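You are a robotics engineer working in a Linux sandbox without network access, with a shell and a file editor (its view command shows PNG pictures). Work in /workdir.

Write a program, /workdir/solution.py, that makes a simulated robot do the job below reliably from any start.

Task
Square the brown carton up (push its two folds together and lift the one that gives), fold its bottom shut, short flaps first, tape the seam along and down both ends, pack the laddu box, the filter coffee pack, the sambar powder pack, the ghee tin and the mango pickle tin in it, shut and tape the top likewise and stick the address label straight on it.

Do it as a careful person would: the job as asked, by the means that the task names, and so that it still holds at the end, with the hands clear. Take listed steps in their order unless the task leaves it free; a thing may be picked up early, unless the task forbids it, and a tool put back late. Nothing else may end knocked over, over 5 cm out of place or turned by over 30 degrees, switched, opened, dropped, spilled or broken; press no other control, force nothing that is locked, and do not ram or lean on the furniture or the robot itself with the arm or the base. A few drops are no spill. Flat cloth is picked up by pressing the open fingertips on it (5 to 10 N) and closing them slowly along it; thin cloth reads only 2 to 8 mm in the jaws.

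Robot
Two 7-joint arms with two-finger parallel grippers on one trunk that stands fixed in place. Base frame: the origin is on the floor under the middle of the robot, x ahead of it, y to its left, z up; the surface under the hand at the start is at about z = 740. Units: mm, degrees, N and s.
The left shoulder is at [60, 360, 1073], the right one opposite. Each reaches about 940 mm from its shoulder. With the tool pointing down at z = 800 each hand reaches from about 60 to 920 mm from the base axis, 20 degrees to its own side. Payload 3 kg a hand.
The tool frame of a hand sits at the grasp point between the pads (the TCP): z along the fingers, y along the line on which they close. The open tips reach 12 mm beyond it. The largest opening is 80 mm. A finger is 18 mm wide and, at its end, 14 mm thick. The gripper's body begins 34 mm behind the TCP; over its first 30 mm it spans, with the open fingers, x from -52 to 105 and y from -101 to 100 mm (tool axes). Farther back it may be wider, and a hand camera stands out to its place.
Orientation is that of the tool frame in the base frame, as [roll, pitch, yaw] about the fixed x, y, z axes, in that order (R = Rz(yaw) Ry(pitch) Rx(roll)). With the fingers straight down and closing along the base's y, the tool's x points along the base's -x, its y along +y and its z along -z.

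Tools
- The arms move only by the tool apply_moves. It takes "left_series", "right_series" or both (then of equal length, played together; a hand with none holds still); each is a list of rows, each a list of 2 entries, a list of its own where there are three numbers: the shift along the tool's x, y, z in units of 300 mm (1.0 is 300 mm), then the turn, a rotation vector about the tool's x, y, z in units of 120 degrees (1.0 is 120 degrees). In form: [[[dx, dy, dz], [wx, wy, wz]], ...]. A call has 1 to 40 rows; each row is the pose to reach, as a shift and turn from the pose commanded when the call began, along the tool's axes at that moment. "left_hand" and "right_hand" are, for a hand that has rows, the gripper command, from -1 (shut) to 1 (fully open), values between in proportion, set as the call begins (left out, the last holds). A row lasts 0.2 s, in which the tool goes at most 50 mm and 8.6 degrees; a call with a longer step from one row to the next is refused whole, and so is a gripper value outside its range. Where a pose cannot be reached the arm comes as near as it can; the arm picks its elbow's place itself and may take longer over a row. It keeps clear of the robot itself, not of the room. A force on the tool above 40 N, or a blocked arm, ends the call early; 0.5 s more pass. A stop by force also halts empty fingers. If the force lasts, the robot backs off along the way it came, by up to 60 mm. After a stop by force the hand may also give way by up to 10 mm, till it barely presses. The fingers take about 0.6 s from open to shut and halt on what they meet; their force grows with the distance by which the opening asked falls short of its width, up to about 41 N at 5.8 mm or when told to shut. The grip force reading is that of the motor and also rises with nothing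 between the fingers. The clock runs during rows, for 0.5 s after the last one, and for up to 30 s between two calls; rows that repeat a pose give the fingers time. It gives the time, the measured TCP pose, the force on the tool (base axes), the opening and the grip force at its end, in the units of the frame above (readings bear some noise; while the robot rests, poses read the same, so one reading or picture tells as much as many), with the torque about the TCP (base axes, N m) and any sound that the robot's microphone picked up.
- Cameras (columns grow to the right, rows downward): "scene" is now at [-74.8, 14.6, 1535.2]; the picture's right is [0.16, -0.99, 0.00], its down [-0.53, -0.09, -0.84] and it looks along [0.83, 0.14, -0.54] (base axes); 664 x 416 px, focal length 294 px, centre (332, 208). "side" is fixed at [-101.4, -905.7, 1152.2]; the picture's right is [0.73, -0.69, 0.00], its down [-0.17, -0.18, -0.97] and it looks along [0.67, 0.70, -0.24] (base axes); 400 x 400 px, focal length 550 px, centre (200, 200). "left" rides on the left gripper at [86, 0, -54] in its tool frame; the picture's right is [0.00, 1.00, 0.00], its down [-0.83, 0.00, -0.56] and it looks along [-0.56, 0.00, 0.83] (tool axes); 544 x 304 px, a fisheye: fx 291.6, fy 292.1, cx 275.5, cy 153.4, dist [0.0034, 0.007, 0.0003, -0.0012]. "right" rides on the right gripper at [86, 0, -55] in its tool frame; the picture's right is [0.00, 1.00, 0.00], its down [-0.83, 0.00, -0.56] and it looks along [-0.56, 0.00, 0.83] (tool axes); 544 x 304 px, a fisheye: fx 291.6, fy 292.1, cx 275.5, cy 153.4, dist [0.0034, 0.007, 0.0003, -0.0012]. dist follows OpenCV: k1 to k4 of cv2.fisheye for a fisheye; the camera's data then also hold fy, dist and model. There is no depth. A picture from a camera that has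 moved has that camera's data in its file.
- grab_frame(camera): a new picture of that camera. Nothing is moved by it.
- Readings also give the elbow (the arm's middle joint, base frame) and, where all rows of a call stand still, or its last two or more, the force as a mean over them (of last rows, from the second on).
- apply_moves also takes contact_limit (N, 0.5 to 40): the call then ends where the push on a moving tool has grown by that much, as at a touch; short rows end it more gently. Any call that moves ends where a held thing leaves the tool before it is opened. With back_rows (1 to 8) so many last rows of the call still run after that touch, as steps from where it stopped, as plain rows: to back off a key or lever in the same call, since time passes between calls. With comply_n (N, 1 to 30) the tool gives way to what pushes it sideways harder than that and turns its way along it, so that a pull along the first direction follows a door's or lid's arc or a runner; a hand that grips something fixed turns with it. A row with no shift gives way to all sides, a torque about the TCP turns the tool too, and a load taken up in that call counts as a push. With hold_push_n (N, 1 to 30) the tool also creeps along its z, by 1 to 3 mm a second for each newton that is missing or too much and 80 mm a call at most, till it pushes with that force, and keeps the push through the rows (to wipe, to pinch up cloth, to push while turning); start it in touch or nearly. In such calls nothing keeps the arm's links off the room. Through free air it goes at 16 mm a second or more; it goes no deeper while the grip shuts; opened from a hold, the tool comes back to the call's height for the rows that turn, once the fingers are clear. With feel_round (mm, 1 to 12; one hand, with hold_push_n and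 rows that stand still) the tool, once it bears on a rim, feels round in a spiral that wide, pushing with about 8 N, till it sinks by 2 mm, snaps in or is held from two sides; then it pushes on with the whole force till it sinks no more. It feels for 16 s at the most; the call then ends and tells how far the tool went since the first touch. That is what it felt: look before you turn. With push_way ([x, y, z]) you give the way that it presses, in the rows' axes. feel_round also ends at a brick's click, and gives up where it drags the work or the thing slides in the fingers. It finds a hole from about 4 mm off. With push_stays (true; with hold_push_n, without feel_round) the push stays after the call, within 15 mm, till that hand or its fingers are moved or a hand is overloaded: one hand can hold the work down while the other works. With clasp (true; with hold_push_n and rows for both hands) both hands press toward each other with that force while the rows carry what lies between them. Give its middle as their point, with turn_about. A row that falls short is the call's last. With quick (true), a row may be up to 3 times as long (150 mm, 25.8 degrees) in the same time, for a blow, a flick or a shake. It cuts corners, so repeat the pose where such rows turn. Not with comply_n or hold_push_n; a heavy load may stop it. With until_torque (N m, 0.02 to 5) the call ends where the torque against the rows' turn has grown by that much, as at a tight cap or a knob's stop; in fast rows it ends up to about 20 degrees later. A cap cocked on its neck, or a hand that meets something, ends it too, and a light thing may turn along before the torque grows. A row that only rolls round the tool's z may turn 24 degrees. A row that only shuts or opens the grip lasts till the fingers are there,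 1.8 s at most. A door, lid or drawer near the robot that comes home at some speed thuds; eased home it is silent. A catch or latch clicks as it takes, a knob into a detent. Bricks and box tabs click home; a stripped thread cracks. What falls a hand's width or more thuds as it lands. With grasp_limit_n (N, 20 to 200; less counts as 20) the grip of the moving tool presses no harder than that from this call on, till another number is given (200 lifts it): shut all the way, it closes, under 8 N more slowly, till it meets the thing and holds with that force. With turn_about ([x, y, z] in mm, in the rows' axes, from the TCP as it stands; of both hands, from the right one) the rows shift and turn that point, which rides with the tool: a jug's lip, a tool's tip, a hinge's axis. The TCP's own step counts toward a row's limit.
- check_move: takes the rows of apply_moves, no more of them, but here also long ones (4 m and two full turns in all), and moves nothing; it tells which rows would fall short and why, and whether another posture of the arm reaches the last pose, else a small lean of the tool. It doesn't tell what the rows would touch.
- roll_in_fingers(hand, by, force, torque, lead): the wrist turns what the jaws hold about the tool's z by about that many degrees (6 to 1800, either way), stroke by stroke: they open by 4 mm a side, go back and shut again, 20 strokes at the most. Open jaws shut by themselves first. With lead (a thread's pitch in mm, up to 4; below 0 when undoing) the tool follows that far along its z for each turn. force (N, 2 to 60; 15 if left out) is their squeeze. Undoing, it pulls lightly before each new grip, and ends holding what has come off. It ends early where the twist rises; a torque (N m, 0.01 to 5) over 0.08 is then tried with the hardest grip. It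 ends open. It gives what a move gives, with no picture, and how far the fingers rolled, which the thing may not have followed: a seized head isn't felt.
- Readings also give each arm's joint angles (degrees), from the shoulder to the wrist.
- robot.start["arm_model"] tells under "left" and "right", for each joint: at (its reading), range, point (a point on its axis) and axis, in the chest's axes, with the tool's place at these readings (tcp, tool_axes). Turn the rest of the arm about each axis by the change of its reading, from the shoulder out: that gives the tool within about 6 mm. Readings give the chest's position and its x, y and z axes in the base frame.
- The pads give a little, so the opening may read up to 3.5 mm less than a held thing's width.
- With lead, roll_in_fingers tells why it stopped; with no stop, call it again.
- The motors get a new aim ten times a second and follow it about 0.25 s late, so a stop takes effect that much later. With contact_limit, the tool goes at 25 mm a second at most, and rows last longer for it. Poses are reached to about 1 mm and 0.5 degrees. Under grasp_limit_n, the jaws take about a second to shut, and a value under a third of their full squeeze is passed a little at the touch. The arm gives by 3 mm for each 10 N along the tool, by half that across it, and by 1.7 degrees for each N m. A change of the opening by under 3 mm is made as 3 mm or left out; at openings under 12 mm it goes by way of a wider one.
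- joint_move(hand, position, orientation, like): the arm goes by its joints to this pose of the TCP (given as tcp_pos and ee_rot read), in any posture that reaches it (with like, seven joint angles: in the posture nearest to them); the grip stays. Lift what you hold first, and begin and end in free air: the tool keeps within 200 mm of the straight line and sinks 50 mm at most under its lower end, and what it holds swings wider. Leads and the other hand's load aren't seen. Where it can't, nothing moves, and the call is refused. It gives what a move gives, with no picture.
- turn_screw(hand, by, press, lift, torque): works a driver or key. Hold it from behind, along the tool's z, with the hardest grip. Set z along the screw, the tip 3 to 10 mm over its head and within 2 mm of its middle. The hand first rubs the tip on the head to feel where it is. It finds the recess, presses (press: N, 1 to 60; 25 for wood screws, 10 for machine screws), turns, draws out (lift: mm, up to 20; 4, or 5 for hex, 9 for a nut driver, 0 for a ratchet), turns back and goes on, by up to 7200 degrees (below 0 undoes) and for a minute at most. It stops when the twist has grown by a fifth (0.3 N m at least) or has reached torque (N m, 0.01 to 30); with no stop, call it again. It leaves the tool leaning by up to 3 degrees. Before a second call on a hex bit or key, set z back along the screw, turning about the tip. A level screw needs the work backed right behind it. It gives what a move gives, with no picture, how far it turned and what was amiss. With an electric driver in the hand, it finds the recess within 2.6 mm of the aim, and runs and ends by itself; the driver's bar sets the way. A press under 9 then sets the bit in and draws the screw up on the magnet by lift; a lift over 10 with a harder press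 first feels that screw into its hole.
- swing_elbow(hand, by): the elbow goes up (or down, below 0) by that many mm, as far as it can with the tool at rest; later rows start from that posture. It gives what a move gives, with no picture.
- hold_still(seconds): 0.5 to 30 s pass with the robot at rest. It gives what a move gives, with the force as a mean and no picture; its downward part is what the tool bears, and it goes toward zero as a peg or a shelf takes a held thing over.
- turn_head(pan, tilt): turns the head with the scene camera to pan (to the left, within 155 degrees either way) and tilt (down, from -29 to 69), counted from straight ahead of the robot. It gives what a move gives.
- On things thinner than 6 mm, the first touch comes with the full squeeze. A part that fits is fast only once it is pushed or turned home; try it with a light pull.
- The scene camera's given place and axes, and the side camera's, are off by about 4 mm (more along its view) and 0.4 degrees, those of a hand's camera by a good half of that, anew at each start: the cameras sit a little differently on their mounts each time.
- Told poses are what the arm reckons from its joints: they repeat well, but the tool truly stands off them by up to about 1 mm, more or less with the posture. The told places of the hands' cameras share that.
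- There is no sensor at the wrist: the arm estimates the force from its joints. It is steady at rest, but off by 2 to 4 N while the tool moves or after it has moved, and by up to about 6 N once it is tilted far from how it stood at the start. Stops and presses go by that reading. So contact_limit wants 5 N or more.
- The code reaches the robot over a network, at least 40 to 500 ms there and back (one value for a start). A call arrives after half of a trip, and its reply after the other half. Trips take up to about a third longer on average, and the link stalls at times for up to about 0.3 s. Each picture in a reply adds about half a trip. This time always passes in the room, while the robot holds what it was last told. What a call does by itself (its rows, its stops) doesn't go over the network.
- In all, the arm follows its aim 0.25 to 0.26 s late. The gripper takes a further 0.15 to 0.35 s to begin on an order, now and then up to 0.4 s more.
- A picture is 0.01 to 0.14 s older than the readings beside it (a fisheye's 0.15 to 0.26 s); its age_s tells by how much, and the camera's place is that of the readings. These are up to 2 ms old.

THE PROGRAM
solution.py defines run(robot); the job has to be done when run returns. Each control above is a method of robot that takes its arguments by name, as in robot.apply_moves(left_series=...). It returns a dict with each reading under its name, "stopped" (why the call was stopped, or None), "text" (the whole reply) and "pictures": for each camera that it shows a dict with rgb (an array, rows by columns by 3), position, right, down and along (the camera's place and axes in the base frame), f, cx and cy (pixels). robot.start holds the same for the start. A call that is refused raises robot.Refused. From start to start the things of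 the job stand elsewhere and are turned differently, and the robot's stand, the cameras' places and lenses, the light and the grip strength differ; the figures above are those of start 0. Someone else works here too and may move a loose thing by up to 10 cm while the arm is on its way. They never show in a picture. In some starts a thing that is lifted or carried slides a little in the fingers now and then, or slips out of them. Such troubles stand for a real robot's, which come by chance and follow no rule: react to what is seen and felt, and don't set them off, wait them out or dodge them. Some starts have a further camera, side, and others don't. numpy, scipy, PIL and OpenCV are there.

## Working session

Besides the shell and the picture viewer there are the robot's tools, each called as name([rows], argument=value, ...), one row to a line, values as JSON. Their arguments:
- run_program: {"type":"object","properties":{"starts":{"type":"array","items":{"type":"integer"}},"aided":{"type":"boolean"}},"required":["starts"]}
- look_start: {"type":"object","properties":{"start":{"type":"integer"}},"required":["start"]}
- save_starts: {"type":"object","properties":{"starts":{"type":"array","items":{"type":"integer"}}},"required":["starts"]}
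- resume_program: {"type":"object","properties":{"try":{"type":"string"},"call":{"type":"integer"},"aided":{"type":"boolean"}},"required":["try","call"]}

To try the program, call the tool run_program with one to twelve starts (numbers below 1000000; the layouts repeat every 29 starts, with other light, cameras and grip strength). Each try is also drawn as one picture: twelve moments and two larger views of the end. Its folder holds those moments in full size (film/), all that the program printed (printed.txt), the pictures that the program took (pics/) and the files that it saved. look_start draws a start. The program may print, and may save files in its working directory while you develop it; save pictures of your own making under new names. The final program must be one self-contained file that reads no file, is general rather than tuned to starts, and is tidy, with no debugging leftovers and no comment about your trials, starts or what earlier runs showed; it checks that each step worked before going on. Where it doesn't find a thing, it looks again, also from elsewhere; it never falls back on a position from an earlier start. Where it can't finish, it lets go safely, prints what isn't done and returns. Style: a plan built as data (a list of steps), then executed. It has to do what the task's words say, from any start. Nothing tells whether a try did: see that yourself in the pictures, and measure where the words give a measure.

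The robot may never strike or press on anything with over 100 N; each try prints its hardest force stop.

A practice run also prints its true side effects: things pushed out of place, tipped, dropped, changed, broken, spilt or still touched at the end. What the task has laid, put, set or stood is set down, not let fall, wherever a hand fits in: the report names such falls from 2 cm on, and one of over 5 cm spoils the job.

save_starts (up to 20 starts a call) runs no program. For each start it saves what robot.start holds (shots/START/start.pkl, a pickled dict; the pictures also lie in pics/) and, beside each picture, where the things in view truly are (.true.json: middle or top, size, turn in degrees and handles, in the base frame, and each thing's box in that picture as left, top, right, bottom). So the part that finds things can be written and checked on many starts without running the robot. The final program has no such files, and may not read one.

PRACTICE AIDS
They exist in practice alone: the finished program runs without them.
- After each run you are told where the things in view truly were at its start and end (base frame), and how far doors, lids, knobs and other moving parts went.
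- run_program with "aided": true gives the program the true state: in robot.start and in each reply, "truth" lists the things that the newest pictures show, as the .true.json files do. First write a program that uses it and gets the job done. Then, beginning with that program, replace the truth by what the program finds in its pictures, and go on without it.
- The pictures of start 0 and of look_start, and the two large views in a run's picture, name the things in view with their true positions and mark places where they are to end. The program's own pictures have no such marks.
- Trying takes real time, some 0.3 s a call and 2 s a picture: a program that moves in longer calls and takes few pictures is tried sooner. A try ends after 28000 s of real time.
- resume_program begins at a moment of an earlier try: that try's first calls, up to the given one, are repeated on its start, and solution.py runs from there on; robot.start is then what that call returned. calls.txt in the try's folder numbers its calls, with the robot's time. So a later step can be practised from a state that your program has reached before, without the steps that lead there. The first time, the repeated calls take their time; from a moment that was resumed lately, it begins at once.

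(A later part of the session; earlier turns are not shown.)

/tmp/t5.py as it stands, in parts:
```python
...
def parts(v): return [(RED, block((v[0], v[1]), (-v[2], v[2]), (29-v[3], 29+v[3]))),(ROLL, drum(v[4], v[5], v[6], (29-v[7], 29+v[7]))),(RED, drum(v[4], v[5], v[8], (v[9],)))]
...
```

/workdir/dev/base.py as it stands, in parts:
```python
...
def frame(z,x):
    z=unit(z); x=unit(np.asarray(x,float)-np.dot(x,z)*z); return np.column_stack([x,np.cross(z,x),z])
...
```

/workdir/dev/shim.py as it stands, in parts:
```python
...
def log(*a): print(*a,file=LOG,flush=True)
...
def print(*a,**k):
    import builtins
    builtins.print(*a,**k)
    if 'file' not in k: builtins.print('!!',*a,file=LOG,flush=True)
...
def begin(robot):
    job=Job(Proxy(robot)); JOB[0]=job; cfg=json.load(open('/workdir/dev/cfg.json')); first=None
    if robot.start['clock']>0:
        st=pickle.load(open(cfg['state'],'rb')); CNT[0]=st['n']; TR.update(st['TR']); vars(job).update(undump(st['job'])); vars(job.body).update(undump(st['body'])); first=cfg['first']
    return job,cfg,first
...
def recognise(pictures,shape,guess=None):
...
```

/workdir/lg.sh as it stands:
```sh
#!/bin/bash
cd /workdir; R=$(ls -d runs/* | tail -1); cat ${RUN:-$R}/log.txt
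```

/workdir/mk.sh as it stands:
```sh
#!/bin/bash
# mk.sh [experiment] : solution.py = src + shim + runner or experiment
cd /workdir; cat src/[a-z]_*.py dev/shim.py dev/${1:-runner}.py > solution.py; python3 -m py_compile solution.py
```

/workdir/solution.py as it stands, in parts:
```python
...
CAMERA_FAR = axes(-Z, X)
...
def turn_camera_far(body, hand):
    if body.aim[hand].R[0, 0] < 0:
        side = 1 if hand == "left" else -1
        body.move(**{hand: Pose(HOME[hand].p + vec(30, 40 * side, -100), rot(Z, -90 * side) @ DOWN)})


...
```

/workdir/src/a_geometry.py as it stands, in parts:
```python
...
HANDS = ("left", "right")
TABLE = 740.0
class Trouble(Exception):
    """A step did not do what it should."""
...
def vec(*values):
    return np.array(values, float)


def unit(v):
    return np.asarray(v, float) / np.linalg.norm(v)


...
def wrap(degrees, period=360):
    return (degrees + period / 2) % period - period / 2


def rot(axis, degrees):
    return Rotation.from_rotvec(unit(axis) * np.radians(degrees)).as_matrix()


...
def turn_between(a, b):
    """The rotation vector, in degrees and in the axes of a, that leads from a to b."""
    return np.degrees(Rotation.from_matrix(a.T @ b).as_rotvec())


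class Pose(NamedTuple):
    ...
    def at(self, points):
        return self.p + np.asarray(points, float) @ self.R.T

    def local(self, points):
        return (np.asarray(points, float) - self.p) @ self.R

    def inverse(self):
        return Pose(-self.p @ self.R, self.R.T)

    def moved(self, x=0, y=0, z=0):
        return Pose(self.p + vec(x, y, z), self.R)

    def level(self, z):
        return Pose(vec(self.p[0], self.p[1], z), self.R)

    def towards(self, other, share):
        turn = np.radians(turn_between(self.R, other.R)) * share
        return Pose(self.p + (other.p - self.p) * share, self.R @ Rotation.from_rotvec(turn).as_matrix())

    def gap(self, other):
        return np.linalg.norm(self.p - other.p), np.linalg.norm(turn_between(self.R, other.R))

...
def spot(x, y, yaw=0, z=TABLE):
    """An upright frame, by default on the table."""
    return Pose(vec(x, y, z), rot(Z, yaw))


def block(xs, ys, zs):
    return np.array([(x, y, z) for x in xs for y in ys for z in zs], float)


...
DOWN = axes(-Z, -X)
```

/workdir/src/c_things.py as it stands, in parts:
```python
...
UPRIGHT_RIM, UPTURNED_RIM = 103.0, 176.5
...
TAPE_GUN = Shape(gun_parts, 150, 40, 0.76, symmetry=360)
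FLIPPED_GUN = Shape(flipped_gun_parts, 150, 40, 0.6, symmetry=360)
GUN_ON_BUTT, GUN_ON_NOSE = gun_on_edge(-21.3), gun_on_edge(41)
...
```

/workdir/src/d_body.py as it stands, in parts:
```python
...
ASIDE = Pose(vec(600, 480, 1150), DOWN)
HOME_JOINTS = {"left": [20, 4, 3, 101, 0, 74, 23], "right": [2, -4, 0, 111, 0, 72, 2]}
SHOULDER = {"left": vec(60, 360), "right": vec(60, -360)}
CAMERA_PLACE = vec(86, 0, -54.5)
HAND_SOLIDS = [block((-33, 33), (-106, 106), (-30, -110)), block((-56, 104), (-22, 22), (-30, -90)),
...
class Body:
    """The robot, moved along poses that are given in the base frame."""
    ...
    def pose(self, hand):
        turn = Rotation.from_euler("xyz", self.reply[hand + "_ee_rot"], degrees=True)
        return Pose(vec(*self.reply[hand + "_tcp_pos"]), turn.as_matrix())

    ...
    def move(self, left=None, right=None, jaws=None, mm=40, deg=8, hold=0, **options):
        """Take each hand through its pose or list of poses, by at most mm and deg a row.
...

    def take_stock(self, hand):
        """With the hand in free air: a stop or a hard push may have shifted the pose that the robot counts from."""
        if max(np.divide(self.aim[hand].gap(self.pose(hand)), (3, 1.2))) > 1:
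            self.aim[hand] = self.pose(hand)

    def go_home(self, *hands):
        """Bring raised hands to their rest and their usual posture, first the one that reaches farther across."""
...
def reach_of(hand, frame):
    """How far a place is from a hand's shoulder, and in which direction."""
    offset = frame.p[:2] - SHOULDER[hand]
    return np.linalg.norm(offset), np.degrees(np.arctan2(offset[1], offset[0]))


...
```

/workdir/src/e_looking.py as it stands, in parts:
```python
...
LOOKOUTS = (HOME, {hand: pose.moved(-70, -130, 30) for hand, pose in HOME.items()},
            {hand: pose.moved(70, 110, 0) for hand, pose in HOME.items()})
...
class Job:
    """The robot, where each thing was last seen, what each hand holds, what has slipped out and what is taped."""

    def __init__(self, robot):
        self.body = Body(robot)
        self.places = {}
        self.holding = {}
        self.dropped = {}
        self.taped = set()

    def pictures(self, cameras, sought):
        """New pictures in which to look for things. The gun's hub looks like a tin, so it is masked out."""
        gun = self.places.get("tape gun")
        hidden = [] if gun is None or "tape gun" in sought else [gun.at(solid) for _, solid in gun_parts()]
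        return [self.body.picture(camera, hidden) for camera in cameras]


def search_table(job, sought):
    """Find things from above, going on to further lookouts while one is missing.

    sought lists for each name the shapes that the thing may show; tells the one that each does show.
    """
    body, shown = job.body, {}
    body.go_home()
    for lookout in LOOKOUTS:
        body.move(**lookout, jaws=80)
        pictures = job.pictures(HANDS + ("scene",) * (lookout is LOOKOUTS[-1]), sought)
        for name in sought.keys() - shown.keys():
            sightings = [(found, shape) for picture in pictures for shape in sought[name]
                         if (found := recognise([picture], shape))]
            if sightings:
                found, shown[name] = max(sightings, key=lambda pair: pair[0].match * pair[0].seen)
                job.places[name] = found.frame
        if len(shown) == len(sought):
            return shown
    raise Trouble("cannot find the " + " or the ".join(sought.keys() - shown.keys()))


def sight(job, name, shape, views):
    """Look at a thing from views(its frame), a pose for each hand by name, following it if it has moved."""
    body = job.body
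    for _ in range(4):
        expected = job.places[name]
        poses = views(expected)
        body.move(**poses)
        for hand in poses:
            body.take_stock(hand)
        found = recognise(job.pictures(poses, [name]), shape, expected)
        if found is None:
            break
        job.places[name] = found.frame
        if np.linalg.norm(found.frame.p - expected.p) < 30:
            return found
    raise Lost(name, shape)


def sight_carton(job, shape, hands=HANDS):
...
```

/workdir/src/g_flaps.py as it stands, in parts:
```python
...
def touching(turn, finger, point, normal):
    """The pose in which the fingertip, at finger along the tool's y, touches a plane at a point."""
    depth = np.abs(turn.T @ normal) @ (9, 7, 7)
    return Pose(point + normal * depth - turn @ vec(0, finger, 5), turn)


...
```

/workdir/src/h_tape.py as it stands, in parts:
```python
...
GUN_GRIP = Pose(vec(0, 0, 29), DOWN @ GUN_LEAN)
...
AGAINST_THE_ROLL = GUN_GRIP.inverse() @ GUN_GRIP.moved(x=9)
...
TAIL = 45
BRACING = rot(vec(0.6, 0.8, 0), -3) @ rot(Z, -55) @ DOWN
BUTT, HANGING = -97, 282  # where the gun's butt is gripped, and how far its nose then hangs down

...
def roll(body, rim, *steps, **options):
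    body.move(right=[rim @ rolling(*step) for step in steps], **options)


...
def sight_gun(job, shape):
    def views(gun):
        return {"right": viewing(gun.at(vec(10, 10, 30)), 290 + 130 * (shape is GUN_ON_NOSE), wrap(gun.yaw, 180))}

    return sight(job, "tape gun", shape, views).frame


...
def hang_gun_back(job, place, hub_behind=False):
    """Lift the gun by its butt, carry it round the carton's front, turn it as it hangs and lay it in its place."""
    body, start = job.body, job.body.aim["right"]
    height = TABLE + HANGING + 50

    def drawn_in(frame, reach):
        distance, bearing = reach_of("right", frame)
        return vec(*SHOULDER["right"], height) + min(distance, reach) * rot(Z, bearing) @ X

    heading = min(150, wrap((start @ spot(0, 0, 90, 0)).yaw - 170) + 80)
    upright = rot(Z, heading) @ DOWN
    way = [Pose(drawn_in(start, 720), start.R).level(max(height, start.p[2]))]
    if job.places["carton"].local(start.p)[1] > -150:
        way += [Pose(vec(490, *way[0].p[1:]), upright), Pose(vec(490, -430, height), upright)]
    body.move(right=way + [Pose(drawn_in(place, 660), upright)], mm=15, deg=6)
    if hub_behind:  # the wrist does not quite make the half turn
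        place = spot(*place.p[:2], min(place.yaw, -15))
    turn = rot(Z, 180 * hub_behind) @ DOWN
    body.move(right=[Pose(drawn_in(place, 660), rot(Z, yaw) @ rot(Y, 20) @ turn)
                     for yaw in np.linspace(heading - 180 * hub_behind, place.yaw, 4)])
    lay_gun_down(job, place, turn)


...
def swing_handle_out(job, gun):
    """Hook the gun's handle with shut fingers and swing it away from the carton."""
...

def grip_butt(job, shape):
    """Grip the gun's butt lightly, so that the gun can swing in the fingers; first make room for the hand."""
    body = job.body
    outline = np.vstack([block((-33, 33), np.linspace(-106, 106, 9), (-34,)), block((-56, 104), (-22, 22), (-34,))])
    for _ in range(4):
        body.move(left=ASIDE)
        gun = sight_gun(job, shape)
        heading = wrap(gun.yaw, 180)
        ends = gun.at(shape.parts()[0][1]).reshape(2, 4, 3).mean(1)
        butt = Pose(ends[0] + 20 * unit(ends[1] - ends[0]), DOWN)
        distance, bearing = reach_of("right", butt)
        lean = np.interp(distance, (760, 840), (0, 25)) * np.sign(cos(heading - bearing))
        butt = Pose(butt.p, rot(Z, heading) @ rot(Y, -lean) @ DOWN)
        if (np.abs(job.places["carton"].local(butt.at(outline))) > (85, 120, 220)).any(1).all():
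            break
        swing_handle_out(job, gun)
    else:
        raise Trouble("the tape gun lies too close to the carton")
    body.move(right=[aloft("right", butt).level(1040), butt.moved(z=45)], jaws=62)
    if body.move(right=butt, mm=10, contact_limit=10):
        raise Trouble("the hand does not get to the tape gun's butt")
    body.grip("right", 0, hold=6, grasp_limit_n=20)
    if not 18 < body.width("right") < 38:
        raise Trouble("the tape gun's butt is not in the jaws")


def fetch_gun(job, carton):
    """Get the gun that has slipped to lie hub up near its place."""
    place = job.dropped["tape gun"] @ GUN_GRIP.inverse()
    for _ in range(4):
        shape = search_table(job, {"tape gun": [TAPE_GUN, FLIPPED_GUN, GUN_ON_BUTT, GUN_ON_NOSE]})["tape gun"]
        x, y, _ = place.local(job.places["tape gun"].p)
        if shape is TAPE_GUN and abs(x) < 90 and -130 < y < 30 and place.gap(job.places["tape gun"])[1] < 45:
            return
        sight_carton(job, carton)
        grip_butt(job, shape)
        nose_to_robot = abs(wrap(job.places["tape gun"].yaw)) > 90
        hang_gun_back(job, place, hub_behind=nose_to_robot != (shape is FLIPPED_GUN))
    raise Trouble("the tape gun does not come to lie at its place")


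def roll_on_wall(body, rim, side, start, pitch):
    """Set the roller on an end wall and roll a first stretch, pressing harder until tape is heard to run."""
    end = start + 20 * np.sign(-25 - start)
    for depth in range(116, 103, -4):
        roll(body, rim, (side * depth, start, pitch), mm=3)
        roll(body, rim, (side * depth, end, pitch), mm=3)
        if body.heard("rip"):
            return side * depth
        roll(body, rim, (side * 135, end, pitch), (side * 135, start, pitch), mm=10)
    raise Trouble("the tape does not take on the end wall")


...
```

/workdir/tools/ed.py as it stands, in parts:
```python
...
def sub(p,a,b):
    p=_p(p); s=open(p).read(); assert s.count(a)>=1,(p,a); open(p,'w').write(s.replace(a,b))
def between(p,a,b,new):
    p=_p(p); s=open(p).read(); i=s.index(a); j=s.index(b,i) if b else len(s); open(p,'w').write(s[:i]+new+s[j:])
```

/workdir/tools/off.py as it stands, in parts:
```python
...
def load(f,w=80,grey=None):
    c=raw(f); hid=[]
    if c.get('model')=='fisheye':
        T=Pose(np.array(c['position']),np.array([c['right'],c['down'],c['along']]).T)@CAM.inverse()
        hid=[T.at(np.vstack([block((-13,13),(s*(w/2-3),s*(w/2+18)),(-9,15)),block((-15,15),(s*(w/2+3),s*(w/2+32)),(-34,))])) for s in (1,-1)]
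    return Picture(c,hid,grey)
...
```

resume_program(try="111_start116", call=115, aided=true)

```text
start 116: the program ran to its end; ended at 258 s after 34 calls; force stops 0; side effects: parcel gun is still touched; picture: runs/112_start116/film.png
truly, at the start (base frame, mm): brown carton middle [691.0, -83.0, 742.0], turned -103.0 degrees; laddu box middle [623.0, 234.0, 757.0], turned 3.0 degrees; brown carton inside top [648.0, -74.0, 818.0], turned -103.0 degrees; filter coffee pack middle [640.0, 134.0, 758.0], turned -11.0 degrees; sambar powder pack middle [863.0, 215.0, 755.0], turned 23.0 degrees; ghee tin middle [741.0, 135.0, 760.0], turned -68.0 degrees; mango pickle tin middle [884.0, 97.0, 760.0], turned -103.0 degrees; address label middle [912.0, -229.0, 815.0], turned -107.0 degrees; brown carton back wall middle [659.0, -230.0, 751.0], turned to 178.0 degrees (shut 90.0, open 0.0); brown carton back bottom flap middle [572.0, -210.0, 751.0], turned to 0.0 degrees (shut 90.0, open 0.0); brown carton back top flap middle [745.0, -249.0, 751.0], turned to 0.0 degrees (shut 90.0, open 0.0); brown carton right bottom flap middle [568.0, -245.0, 744.0], turned to -0.0 degrees (shut 90.0, open 0.0); brown carton left wall middle [699.0, -49.0, 748.0], turned to 2.0 degrees (shut 90.0, open 0.0); brown carton front bottom flap middle [605.0, -64.0, 742.0], turned to 0.0 degrees (shut 90.0, open 0.0); brown carton front top flap middle [778.0, -103.0, 742.0], turned to 0.0 degrees (shut 90.0, open 0.0); brown carton left bottom flap middle [616.0, -31.0, 748.0], turned to 0.0 degrees (shut 90.0, open 0.0)
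truly, at the end (base frame, mm): brown carton middle [587.0, -184.0, 866.0], turned -95.0 degrees; laddu box middle [623.0, 234.0, 757.0], turned 3.0 degrees; brown carton inside top [663.0, -191.0, 911.0], turned -95.0 degrees; filter coffee pack middle [640.0, 134.0, 758.0], turned -11.0 degrees; sambar powder pack middle [863.0, 215.0, 755.0], turned 23.0 degrees; ghee tin middle [741.0, 135.0, 760.0], turned -68.0 degrees; mango pickle tin middle [775.0, 226.0, 760.0], turned -96.0 degrees; address label middle [912.0, -229.0, 815.0], turned -107.0 degrees; red tape gun middle [681.0, 67.0, 996.0], turned -95.0 degrees; brown carton left wall middle [673.0, -81.0, 866.0], turned to 88.7 degrees (shut 90.0, open 0.0); brown carton left bottom flap middle [669.0, -119.0, 913.0], turned to 90.0 degrees (shut 90.0, open 0.0); brown carton left top flap middle [673.0, -81.0, 782.0], turned to -0.0 degrees (shut 90.0, open 0.0); brown carton front bottom flap middle [625.0, -187.0, 917.0], turned to 90.3 degrees (shut 90.0, open 0.0); brown carton back bottom flap middle [701.0, -197.0, 917.0], turned to 90.3 degrees (shut 90.0, open 0.0); brown carton back wall middle [739.0, -200.0, 866.0], turned to 91.3 degrees (shut 90.0, open 0.0); brown carton front top flap middle [587.0, -184.0, 778.0], turned to 1.2 degrees (shut 90.0, open 0.0)
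truly, parts that move: brown carton back wall turns from 90 (shut) to 0 (open) degrees: 178 at the start, 45.6 to 178 on the way, 91.3 at the end; brown carton back bottom flap turns from 90 (shut) to 0 (open) degrees: 0 at the start, 0 to 90.3 on the way, 90.3 at the end; brown carton back top flap turns from 90 (shut) to 0 (open) degrees: 0 at the start, -0.6 to 7.1 on the way, 1.5 at the end; brown carton right bottom flap turns from 90 (shut) to 0 (open) degrees: -0 at the start, -0 to 133.8 on the way, 90 at the end; brown carton left wall turns from 90 (shut) to 0 (open) degrees: 2 at the start, 2 to 134.4 on the way, 88.7 at the end; brown carton front bottom flap turns from 90 (shut) to 0 (open) degrees: 0 at the start, 0 to 90.3 on the way, 90.3 at the end; brown carton front top flap turns from 90 (shut) to 0 (open) degrees: 0 at the start, 0 to 6 on the way, 1.2 at the end; brown carton left bottom flap turns from 90 (shut) to 0 (open) degrees: 0 at the start, 0 to 142.6 on the way, 90 at the end
```

```bash
cd /workdir; ./lg.sh | cut -c1-900
```

```text
[683.2 100.9 987.5] [679.3 101.6 987.9] [16.2, 55.3, 47.1, 86.9, -126.4, 94.5, -132.2] [323.1, -220.0, 1207.0] [-25.4, -1.7, 12.8, 108.9, 0.3, 72.6, -12.7]
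{'stopped': None, 'text': 'left hand would fall short: row 18, 25, 26 (row 18: the arm would meet the other arm; short by 7.0 mm and 0.0 degrees; no clear posture reaches the last pose from here; it does with the tool turned by [-15.0, 3.0, -1.0] degrees about the base axes)', 'left hand would fall short': 'row 18, 25, 26 (row 18: the arm would meet the other arm; short by 7.0 mm and 0.0 degrees; no clear posture reaches the last pose from here; it does with the tool turned by [-15.0, 3.0, -1.0] degrees about the base axes)', 'truth': [{'name': 'brown carton', 'centre': [587.0, -184.0, 866.0], 'size': [220.0, 101.0, 4.0], 'yaw': -95.0, 'tilt': 90, 'foot_top_z': [816.0, 917.0]}, {'name': 'laddu box', 'centre': [623.0, 234.0, 757.0], 'size': [110.0, 55.0, 35.0], 'yaw': 3.0, 'tilt': 0, 'foot_top_z': [740.0, 775.0]}, {'name': 'brown carton inside', 'top': [663.0, -191.0, 911.0], 'size': [208
now [(60, 'the arm would meet the', '7.0')]
-15,-15 [(110, 'joint 1 at its end (1 ', '40.0')]
-15,-8 [(151, 'the arm would meet the', '16.0')]
-15,0 [(151, 'the arm would meet the', '25.0')]
-15,8 [(151, 'the arm would meet the', '37.0')]
-15,15 [(151, 'the arm would meet the', '53.0')]
-8,-15 [(90, 'the arm would meet the', '19.0')]
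-8,-8 [(110, 'the arm would meet the', '7.0')]
-8,0 [(110, 'the arm would meet the', '30.0')]
-8,8 [(110, 'the arm would meet the', '46.0')]
-8,15 [(151, 'the arm would meet the', '5.0')]
0,-15 every row is in reach
0,-8 every row is in reach
0,0 [(-45, 'the arm would meet the', '7.0')]
0,8 [(110, 'the arm would meet the', '22.0')]
0,15 [(110, 'the arm is stretched', '59.0')]
8,-15 every row is in reach
8,-8 every row is in reach
8,0 [(110, 'the arm is stretched', '28.0')]
8,8 [(151, 'the arm is stretched', '19.0')]
8,15 [(193, 'the arm is stretched', '9.0')]
15,-15 every row is in reach
15,-8 [(110, 'the arm is stretched', '30.0')]
15,0 [(151, 'the arm is stretched', '29.0')]
15,8 [(193, 'the arm is stretched', '30.0')]
15,15 [(235, 'the arm is stretched', '30.0')]
yaw-30 [(-60, 'the arm would meet the', '14.0')]
yaw-15 [(-45, 'the arm would meet the', '7.0')]
yaw15 [(60, 'the arm would meet the', '15.0')]
yaw30 [(75, 'the arm would meet the', '8.0')]
xy0,44 [(110, 'the arm would meet the', '6.0')]
xy0,84 every row is in reach
xy25,64 [(-60, 'the arm would meet the', '13.0')]
xy-25,64 [(110, 'the arm would meet the', '17.0')]
```

```bash
cd /workdir; cat > dev/exp.py <<'E'
import re
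def check(body,hand,way):
    o=body.aim[hand]; rows=[]; last=o
    for P in way:
        n=max(1,int(np.ceil(max(np.divide(last.gap(P),(60,15))))))
        rows+=[last.towards(P,(i+1)/n) for i in range(n)]; last=P
    s=[[(o.local(r.p)/300).tolist(),(turn_between(o.R,r.R)/120).tolist()] for r in rows]
    r=body.robot.check_move(**{hand+'_series':s}); return r,rows
def run(robot):
    job,cfg,first=begin(robot); body=job.body
    body.aim={h:body.pose(h) for h in HANDS}
    rim=spot(661,-189,-3.6,TABLE+UPTURNED_RIM)
    def table(tag):
        out=[]
        for name,R,x,y in [('now',BRACING,0,64)]+[(f'{a},{b}/{y}',rot(Y,a)@rot(X,b)@rot(Z,-55)@DOWN,0,y) for a,b in ((0,0),(0,-3),(0,-6),(2,-4),(3,-7)) for y in (64,44)]:
            brace=Pose(rim.at(vec(x,y,6)),R)
            way=[Pose(vec(560,400,1230),R),Pose(vec(600,30,1200),R),brace.moved(z=110)]+[brace.moved(z=z) for z in range(90,-101,-15)]
            r,rows=check(body,'left',way)
            m=re.findall(r'row (\d+): ([^;]*); short by ([\d.]+)',r['text'])
            out.append(name+':'+(str([(int(rows[int(k)-1].p[2]-brace.p[2]),w[8:14],d) for k,w,d in m[:1]][0]) if m else 'ok'))
        log(tag,body.reply['right_elbow'],body.reply['right_joint angles'],*out)
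    table('as is')
    for by in (-60,-60):
        body.reply=body.robot.swing_elbow(hand='right',by=by); table(by)
    for a,b in ((0,-3),(0,-7)):
        R=rot(Y,a)@rot(X,b)@rot(Z,-55)@DOWN; brace=Pose(rim.at(vec(0,64,6)),R)
        around = [Pose(vec(560, 400, 1230), R), Pose(vec(600, 30, 1200), R), brace.moved(z=90)]
        try:
            body.move(left=around + [brace.moved(z=28)], right=body.aim["right"], jaws=0); log(body.reply['right_elbow'])
            body.move(left=brace, right=body.aim["right"], mm=4)
            for st in ((120,-8,16),(112,-8,16),(112,-28,16),(112,-45,16),(135,-45,16),(134,-8,16)): roll(body,rim,st,mm=4)
            log(body.reply['right_elbow'])
        except Trouble as e: log('!!',e)
        body.move(left=around[::-1])
E
./mk.sh exp
```

```text
(no output)
```

resume_program(try="111_start116", call=115, aided=true)

```text
start 116: the program ran to its end; ended at 307 s after 53 calls; force stops 0; side effects: parcel gun is still touched; picture: runs/113_start116/film.png
truly, at the start (base frame, mm): brown carton middle [691.0, -83.0, 742.0], turned -103.0 degrees; laddu box middle [623.0, 234.0, 757.0], turned 3.0 degrees; brown carton inside top [648.0, -74.0, 818.0], turned -103.0 degrees; filter coffee pack middle [640.0, 134.0, 758.0], turned -11.0 degrees; sambar powder pack middle [863.0, 215.0, 755.0], turned 23.0 degrees; ghee tin middle [741.0, 135.0, 760.0], turned -68.0 degrees; mango pickle tin middle [884.0, 97.0, 760.0], turned -103.0 degrees; address label middle [912.0, -229.0, 815.0], turned -107.0 degrees; brown carton back wall middle [659.0, -230.0, 751.0], turned to 178.0 degrees (shut 90.0, open 0.0); brown carton back bottom flap middle [572.0, -210.0, 751.0], turned to 0.0 degrees (shut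 90.0, open 0.0); brown carton back top flap middle [745.0, -249.0, 751.0], turned to 0.0 degrees (shut 90.0, open 0.0); brown carton right bottom flap middle [568.0, -245.0, 744.0], turned to -0.0 degrees (shut 90.0, open 0.0); brown carton left wall middle [699.0, -49.0, 748.0], turned to 2.0 degrees (shut 90.0, open 0.0); brown carton front bottom flap middle [605.0, -64.0, 742.0], turned to 0.0 degrees (shut 90.0, open 0.0); brown carton front top flap middle [778.0, -103.0, 742.0], turned to 0.0 degrees (shut 90.0, open 0.0); brown carton left bottom flap middle [616.0, -31.0, 748.0], turned to 0.0 degrees (shut 90.0, open 0.0)
truly, at the end (base frame, mm): brown carton middle [587.0, -187.0, 866.0], turned -94.0 degrees; laddu box middle [623.0, 234.0, 757.0], turned 3.0 degrees; brown carton inside top [663.0, -193.0, 911.0], turned -94.0 degrees; filter coffee pack middle [640.0, 134.0, 758.0], turned -11.0 degrees; sambar powder pack middle [863.0, 215.0, 755.0], turned 23.0 degrees; ghee tin middle [741.0, 135.0, 760.0], turned -68.0 degrees; mango pickle tin middle [775.0, 226.0, 760.0], turned -96.0 degrees; address label middle [912.0, -229.0, 815.0], turned -107.0 degrees; red tape gun middle [678.0, 68.0, 996.0], turned -94.0 degrees; brown carton left wall middle [671.0, -83.0, 866.0], turned to 88.7 degrees (shut 90.0, open 0.0); brown carton left bottom flap middle [668.0, -121.0, 913.0], turned to 90.0 degrees (shut 90.0, open 0.0); brown carton left top flap middle [671.0, -83.0, 782.0], turned to -0.0 degrees (shut 90.0, open 0.0); brown carton front bottom flap middle [625.0, -190.0, 917.0], turned to 90.3 degrees (shut 90.0, open 0.0); brown carton back bottom flap middle [702.0, -198.0, 917.0], turned to 90.3 degrees (shut 90.0, open 0.0); brown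 carton back wall middle [740.0, -201.0, 866.0], turned to 91.3 degrees (shut 90.0, open 0.0); brown carton front top flap middle [587.0, -187.0, 778.0], turned to 0.5 degrees (shut 90.0, open 0.0)
truly, parts that move: brown carton back wall turns from 90 (shut) to 0 (open) degrees: 178 at the start, 91.3 to 178 on the way, 91.3 at the end; brown carton back bottom flap turns from 90 (shut) to 0 (open) degrees: 0 at the start, 0 to 90.3 on the way, 90.3 at the end; brown carton back top flap turns from 90 (shut) to 0 (open) degrees: 0 at the start, 0 to 0 on the way, 0 at the end; brown carton right bottom flap turns from 90 (shut) to 0 (open) degrees: -0 at the start, -0 to -0 on the way, -0 at the end; brown carton left wall turns from 90 (shut) to 0 (open) degrees: 2 at the start, 2 to 88.7 on the way, 88.7 at the end; brown carton front bottom flap turns from 90 (shut) to 0 (open) degrees: 0 at the start, 0 to 90.3 on the way, 90.3 at the end; brown carton front top flap turns from 90 (shut) to 0 (open) degrees: 0 at the start, 0 to 1.2 on the way, 0.5 at the end; brown carton left bottom flap turns from 90 (shut) to 0 (open) degrees: 0 at the start, 0 to 90 on the way, 90 at the end
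```

```bash
cd /workdir; ./lg.sh | cut -c1-500
```

```text
as is [323.1, -220.0, 1207.0] [16.2, 55.3, 47.1, 86.9, -126.4, 94.5, -132.2] now:(60, 'would ', '7.0') 0,0/64:(-45, 'would ', '7.0') 0,0/44:(110, 'would ', '8.0') 0,-3/64:(-60, 'would ', '13.0') 0,-3/44:(60, 'would ', '14.0') 0,-6/64:(-60, 'would ', '5.0') 0,-6/44:(-45, 'would ', '15.0') 2,-4/64:(-60, 'would ', '6.0') 2,-4/44:(-45, 'would ', '15.0') 3,-7/64:(-75, 'would ', '12.0') 3,-7/44:(-45, 'would ', '6.0')
-60 [361.1, -258.1, 1148.9] [4.9, 70.3, 67.2, 88.9, -146.8, 105.4, -141.5] now:(60, 'would ', '6.0') 0,0/64:(30, 'would ', '15.0') 0,0/44:(60, 'would ', '7.0') 0,-3/64:(30, 'would ', '8.0') 0,-3/44:(45, 'would ', '8.0') 0,-6/64:(30, 'would ', '15.0') 0,-6/44:(45, 'would ', '13.0') 2,-4/64:(0, 'would ', '14.0') 2,-4/44:(30, 'would ', '8.0') 3,-7/64:(-75, 'would ', '12.0') 3,-7/44:(30, 'would ', '8.0')
-60 [375.0, -276.0, 1095.1] [0.6, 82.9, 78.2, 90.0, -162.9, 110.4, -150.4] now:(15, 'would ', '9.0') 0,0/64:(0, 'would ', '10.0') 0,0/44:(15, 'would ', '6.0') 0,-3/64:(0, 'would ', '8.0') 0,-3/44:(0, 'would ', '18.0') 0,-6/64:(0, 'would ', '7.0') 0,-6/44:(-15, 'would ', '15.0') 2,-4/64:(-30, 'would ', '14.0') 2,-4/44:(0, 'would ', '6.0') 3,-7/64:(-75, 'would ', '12.0') 3,-7/44:(-15, 'would ', '13.0')
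#130 L[664,-126,952] w0.0 g22 R[683,101,988] F[3,5,-1] w22.0 g40 | C[587,-184,866]-5  
[373.8, -275.0, 1096.0]
#131 L[665,-126,932] e[0,-1,10]/0 F[0,2,13] R[683,101,988] F[3,7,-2] | C[587,-184,866]-5  
#132 (lF[1,2,12]) R[678,89,989] F[3,9,-1] | C[587,-185,866]-5  red[677,55,997]-94t90  heard: rip
#133 (lF[1,-3,12]) R[676,84,989] e[-2,4,1]/1 F[5,14,-1] | C[586,-189,866]-5  red[675,50,997]-94t90 
#134 (lF[1,-3,12]) R[676,83,969] e[-1,4,1]/1 F[4,13,-3] | C[586,-189,866]-5  red[675,49,976]-94t90  heard: rip
#135 (lF[0,-3,12]) R[676,83,952] e[-2,4,1]/1 F[4,12,-1] | C[586,-189,866]-5  red[675,49,959]-94t90  heard: rip
#136 (lF[0,-1,13]) R[680,103,951] F[2,4,-4] | C[586,-188,867]-5  red[678,69,959]-94t90 
#137 (lF[1,-2,14]) R[679,101,988] F[3,4,-4] | C[586,-188,867]-5  red[678,67,996]-94t90 
[376.0, -281.9, 1096.1]
#138 L[561,399,1231] | C[586,-185,866]-5  
#139 L[664,-126,953] w0.0 g22 R[680,101,988] F[4,7,-2] w22.1 g40 | C[586,-185,866]-5  
[376.0, -281.3, 1096.9]
#140 L[664,-126,933] e[-1,-1,10]/0 F[1,2,13] R[679,101,989] F[4,7,-2] | C[587,-186,866]-5  
#141 (lF[0,3,14]) R[679,88,988] F[5,6,-2] | C[587,-186,866]-5  red[677,54,996]-94t90 
#142 (lF[1,-3,13]) R[677,83,989] e[-1,4,1]/1 F[4,15,-1] | C[587,-189,866]-4  red[675,50,996]-94t90  heard: rip
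#143 (lF[2,-3,13]) R[676,83,969] e[-2,4,1]/1 F[4,12,-1] | C[587,-189,866]-4  red[675,49,976]-93t90  heard: rip
#144 (lF[1,-3,13]) R[677,83,953] e[-1,4,2]/1 F[4,14,-3] | C[586,-189,866]-4  red[675,50,960]-94t90  heard: rip
#145 (lF[1,-2,13]) R[680,102,952] F[4,6,-3] | C[587,-189,867]-4  red[678,68,959]-94t90 
#146 (lF[1,-2,13]) R[680,102,988] F[4,4,-3] | C[587,-189,867]-4  red[678,67,996]-94t90 
[301.0, -204.0, 1229.1]
#147 L[560,400,1231] | C[587,-187,866]-4  
```

```bash
cd /workdir; cat > /tmp/e1.py <<'E'
exec(open('/workdir/tools/ed.py').read())
sub('h_tape','BRACING = rot(vec(0.6, 0.8, 0), -3) @ rot(Z, -55) @ DOWN','BRACING = rot(Y, 3) @ rot(X, -7) @ rot(Z, -55) @ DOWN')
sub('d_body','''SHOULDER = {"left": vec(60, 360), "right": vec(60, -360)}
''','''SHOULDER = {"left": vec(60, 360, 1073), "right": vec(60, -360, 1073)}
''')
sub('d_body','''    offset = frame.p[:2] - SHOULDER[hand]
    return np.linalg.norm(offset), np.degrees(np.arctan2(offset[1], offset[0]))
''','''    x, y, _ = frame.p - SHOULDER[hand]
    return np.hypot(x, y), np.degrees(np.arctan2(y, x))


def overreach(hand, pose):
    """How far a pose lies beyond the arm's easy reach; the wrist is 207 mm behind the TCP and 88 mm off its axis."""
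    x, y, z = pose.local(SHOULDER[hand])
    return max(0, np.hypot(np.hypot(x, y) - 88, z + 207) - 702)


def drawn_in(hand, pose):
    """The pose, moved level toward the shoulder as far as the arm needs."""
    inward = rot(Z, reach_of(hand, pose)[1]) @ -X
    for _ in range(4):
        pose = pose.moved(*overreach(hand, pose) * inward)
    return pose


def leaning_out(hand, pose):
    """The pose with the fingers pointed away from the shoulder as far as the arm needs."""
    hinge = rot(Z, reach_of(hand, pose)[1]) @ -Y
    return min((Pose(pose.p, rot(hinge, lean) @ pose.R) for lean in range(0, 51, 5)), key=lambda pose: overreach(hand, pose))


def aloft(hand, pose):
    return drawn_in(hand, pose.level(970))
''')
sub('d_body','''    def take_stock(self, hand):''','''    def drag(self, hand, pose, *shifts):
        """Press the fingertips on the thing that they just touch at this pose, slide it by level shifts and rise."""
        self.move(**{hand: pose.moved(z=4)}, mm=10)
        with suppress(Trouble):
            self.move(**{hand: [pose] * 5 + [pose.moved(*shift) for shift in shifts]}, mm=10,
                      hold_push_n=12, push_way=(-pose.R[2]).tolist())
        self.aim[hand] = self.pose(hand)
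        self.move(**{hand: [self.aim[hand].moved(z=40), aloft(hand, self.aim[hand])]}, mm=25)
        self.take_stock(hand)

    def take_stock(self, hand):''')
# looking
sub('e_looking','''    """The robot, where each thing was last seen, what each hand holds, what has slipped out and what is taped."""

    def __init__(self, robot):
        self.body = Body(robot)
        self.places = {}
        self.holding = {}
        self.dropped = {}
        self.taped = set()
''','''    """The robot and what is known of the work."""

    def __init__(self, robot):
        self.body = Body(robot)
        self.places = {}  # where each thing was last seen
        self.shapes = {}  # and how it looked
        self.holding = {}  # what each hand holds
        self.dropped = {}  # what has slipped out, and where it had been taken from
        self.missed = set()  # the things that the jaws did not get round
        self.taped = set()  # the heights of the taped seams
''')
between('e_looking','def search_table','def sight(job','''def search_table(job, sought):
    """Find things from above, going on to further lookouts; sought lists by name the shapes that each may show."""
    body, missing = job.body, set(sought)
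    body.go_home()
    for lookout in LOOKOUTS:
        body.move(**lookout, jaws=80)
        pictures = job.pictures(HANDS + ("scene",) * (lookout is LOOKOUTS[-1]), sought)
        for name in sorted(missing):
            sightings = [(found, shape) for picture in pictures for shape in sought[name]
                         if (found := recognise([picture], shape))]
            if sightings:
                found, shape = max(sightings, key=lambda pair: pair[0].match * pair[0].seen)
                job.places[name], job.shapes[name] = found.frame, shape
                missing.remove(name)
        if not missing:
            return
    raise Trouble("cannot find the " + " or the ".join(missing))


''')
sub('e_looking','''        poses = views(expected)
''','''        poses = {hand: drawn_in(hand, pose) for hand, pose in views(expected).items()}
''')
sub('e_looking','''        job.places[name] = found.frame
        if np.linalg.norm(found.frame.p - expected.p) < 30:''','''        job.places[name], job.shapes[name] = found.frame, shape
        if np.linalg.norm(found.frame.p - expected.p) < 30:''')
# tape
sub('h_tape','''    def drawn_in(frame, reach):
        distance, bearing = reach_of("right", frame)
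        return vec(*SHOULDER["right"], height) + min(distance, reach) * rot(Z, bearing) @ X
''','''    def within(reach, frame):
        distance, bearing = reach_of("right", frame)
        return frame.level(height).p - max(0, distance - reach) * rot(Z, bearing) @ X
''')
sub('h_tape','Pose(drawn_in(start, 720), start.R)','Pose(within(720, start), start.R)')
sub('h_tape','[Pose(drawn_in(place, 660), upright)]','[Pose(within(660, place), upright)]')
sub('h_tape','[Pose(drawn_in(place, 660), rot(Z, yaw)','[Pose(within(660, place), rot(Z, yaw)')
between('h_tape','def grip_butt','    body.move(right=[aloft','''def drag_gun_nearer(job, distance):
    """Slide the gun toward the shoulder by the top of its roll."""
    body, gun = job.body, job.places["tape gun"]
    bearing = reach_of("right", gun)[1]
    top = gun.at(ROLL_TOPS[job.shapes["tape gun"]])
    turn = leaning_out("right", Pose(top, rot(Z, bearing) @ CAMERA_FAR)).R
    pressing = touching(turn, 0, top, Z)
    shift = rot(Z, bearing) @ X * -distance
    turn_camera_far(body, "right")
    body.move(right=[aloft("right", pressing), drawn_in("right", pressing.moved(z=40))], jaws=20)
    body.drag("right", pressing, shift)
    body.go_home("right")


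def grip_butt(job):
    """Grip the gun's butt lightly, so that the gun can swing in the fingers; tells whether the hand got there."""
    body, shape = job.body, job.shapes["tape gun"]
    body.move(left=ASIDE)
    gun = sight_gun(job, shape)
    ends = gun.at(shape.parts()[0][1]).reshape(2, 4, 3).mean(1)
    upright = Pose(ends[0] + 20 * unit(ends[1] - ends[0]), rot(Z, wrap(gun.yaw, 180)) @ DOWN)
    butt = min((upright @ Pose(0 * Z, rot(Y, lean)) for lean in (0, 10, -10, 20, -20)), key=lambda pose: overreach("right", pose))
    if overreach("right", butt):
        drag_gun_nearer(job, min(130, overreach("right", upright) + 25))
        return False
    outline = np.vstack([block((-33, 33), np.linspace(-106, 106, 9), (-34,)), block((-56, 104), (-22, 22), (-34,))])
    if (np.abs(job.places["carton"].local(butt.at(outline))) < (85, 120, 220)).all(1).any():
        swing_handle_out(job, gun)
        return False
''')
sub('h_tape','''    body.move(right=[aloft("right", butt).level(1040), butt.moved(z=45)], jaws=62)''','''    body.move(right=[drawn_in("right", butt.level(1040)), butt.moved(z=45)], jaws=62)''')
between('h_tape','''        raise Trouble("the tape gun's butt is not in the jaws")''','def roll_on_wall','''        raise Trouble("the tape gun's butt is not in the jaws")
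    return True


def fetch_gun(job, carton):
    """Get the gun that has slipped to lie hub up near its place."""
    place = job.dropped["tape gun"] @ GUN_GRIP.inverse()
    for _ in range(6):
        search_table(job, {"tape gun": list(ROLL_TOPS)})
        gun, shape = job.places["tape gun"], job.shapes["tape gun"]
        x, y, _ = place.local(gun.p)
        if (shape is TAPE_GUN and abs(x) < 90 and -130 < y < 30 and place.gap(gun)[1] < 45
                and not overreach("right", gun @ GUN_GRIP @ AGAINST_THE_ROLL)):
            return
        sight_carton(job, carton)
        if grip_butt(job):
            nose_to_robot = abs(wrap(job.places["tape gun"].yaw)) > 90
            hang_gun_back(job, place, hub_behind=nose_to_robot != (shape is FLIPPED_GUN))
    raise Trouble("the tape gun does not come to lie at its place")


''')
sub('h_tape','''BUTT, HANGING = ''','''ROLL_TOPS = {TAPE_GUN: (71, 26, 52), FLIPPED_GUN: (69, -26, 56), GUN_ON_BUTT: (71, 0, 111), GUN_ON_NOSE: (71, 0, 111)}
BUTT, HANGING = ''')
E
python3 /tmp/e1.py; cat tools/ed.py; grep -n "SHOULDER" src/*.py | cut -c1-170; grep -h -o "red\[[0-9,-]*\]-\?[0-9]*t1[78][0-9]" runs/09*/log.txt runs/10*/log.txt | sort | uniq | head -8; python3 - <<'P'
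import json,glob
for f in sorted(glob.glob('/workdir/runs/091_start88/truth_*.json'))[::-1]:
    g=[t for t in json.load(open(f)) if 'gun' in t['name']]
    if g: print(g); break
P
```

```text
import glob
def _p(p): return '/workdir/'+p if '/' in p else glob.glob(f'/workdir/src/{p}*')[0]
def sub(p,a,b):
    p=_p(p); s=open(p).read(); assert s.count(a)>=1,(p,a); open(p,'w').write(s.replace(a,b))
def between(p,a,b,new):
    p=_p(p); s=open(p).read(); i=s.index(a); j=s.index(b,i) if b else len(s); open(p,'w').write(s[:i]+new+s[j:])
src/d_body.py:7:SHOULDER = {"left": vec(60, 360, 1073), "right": vec(60, -360, 1073)}
src/d_body.py:102:        for hand in sorted(hands or HANDS, key=lambda hand: (self.aim[hand].p - HOME[hand].p)[1] / SHOULDER[hand][1]):
src/d_body.py:128:    x, y, _ = frame.p - SHOULDER[hand]
src/d_body.py:134:    x, y, z = pose.local(SHOULDER[hand])
red[544,-451,767]166t171
red[548,-450,766]166t178
red[608,-481,767]109t176
red[609,-479,767]109t175
red[614,-475,767]110t176
red[618,-472,767]111t176
red[631,-360,767]-19t175
red[634,-362,769]-19t180
[{'name': 'red tape gun', 'centre': [680.0, -537.0, 767.0], 'size': [307.0, 125.0, 58.0], 'yaw': 71.0, 'tilt': 174, 'foot_top_z': [725.0, 810.0], 'handles': [[633.0, -620.0, 761.0]]}]
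```

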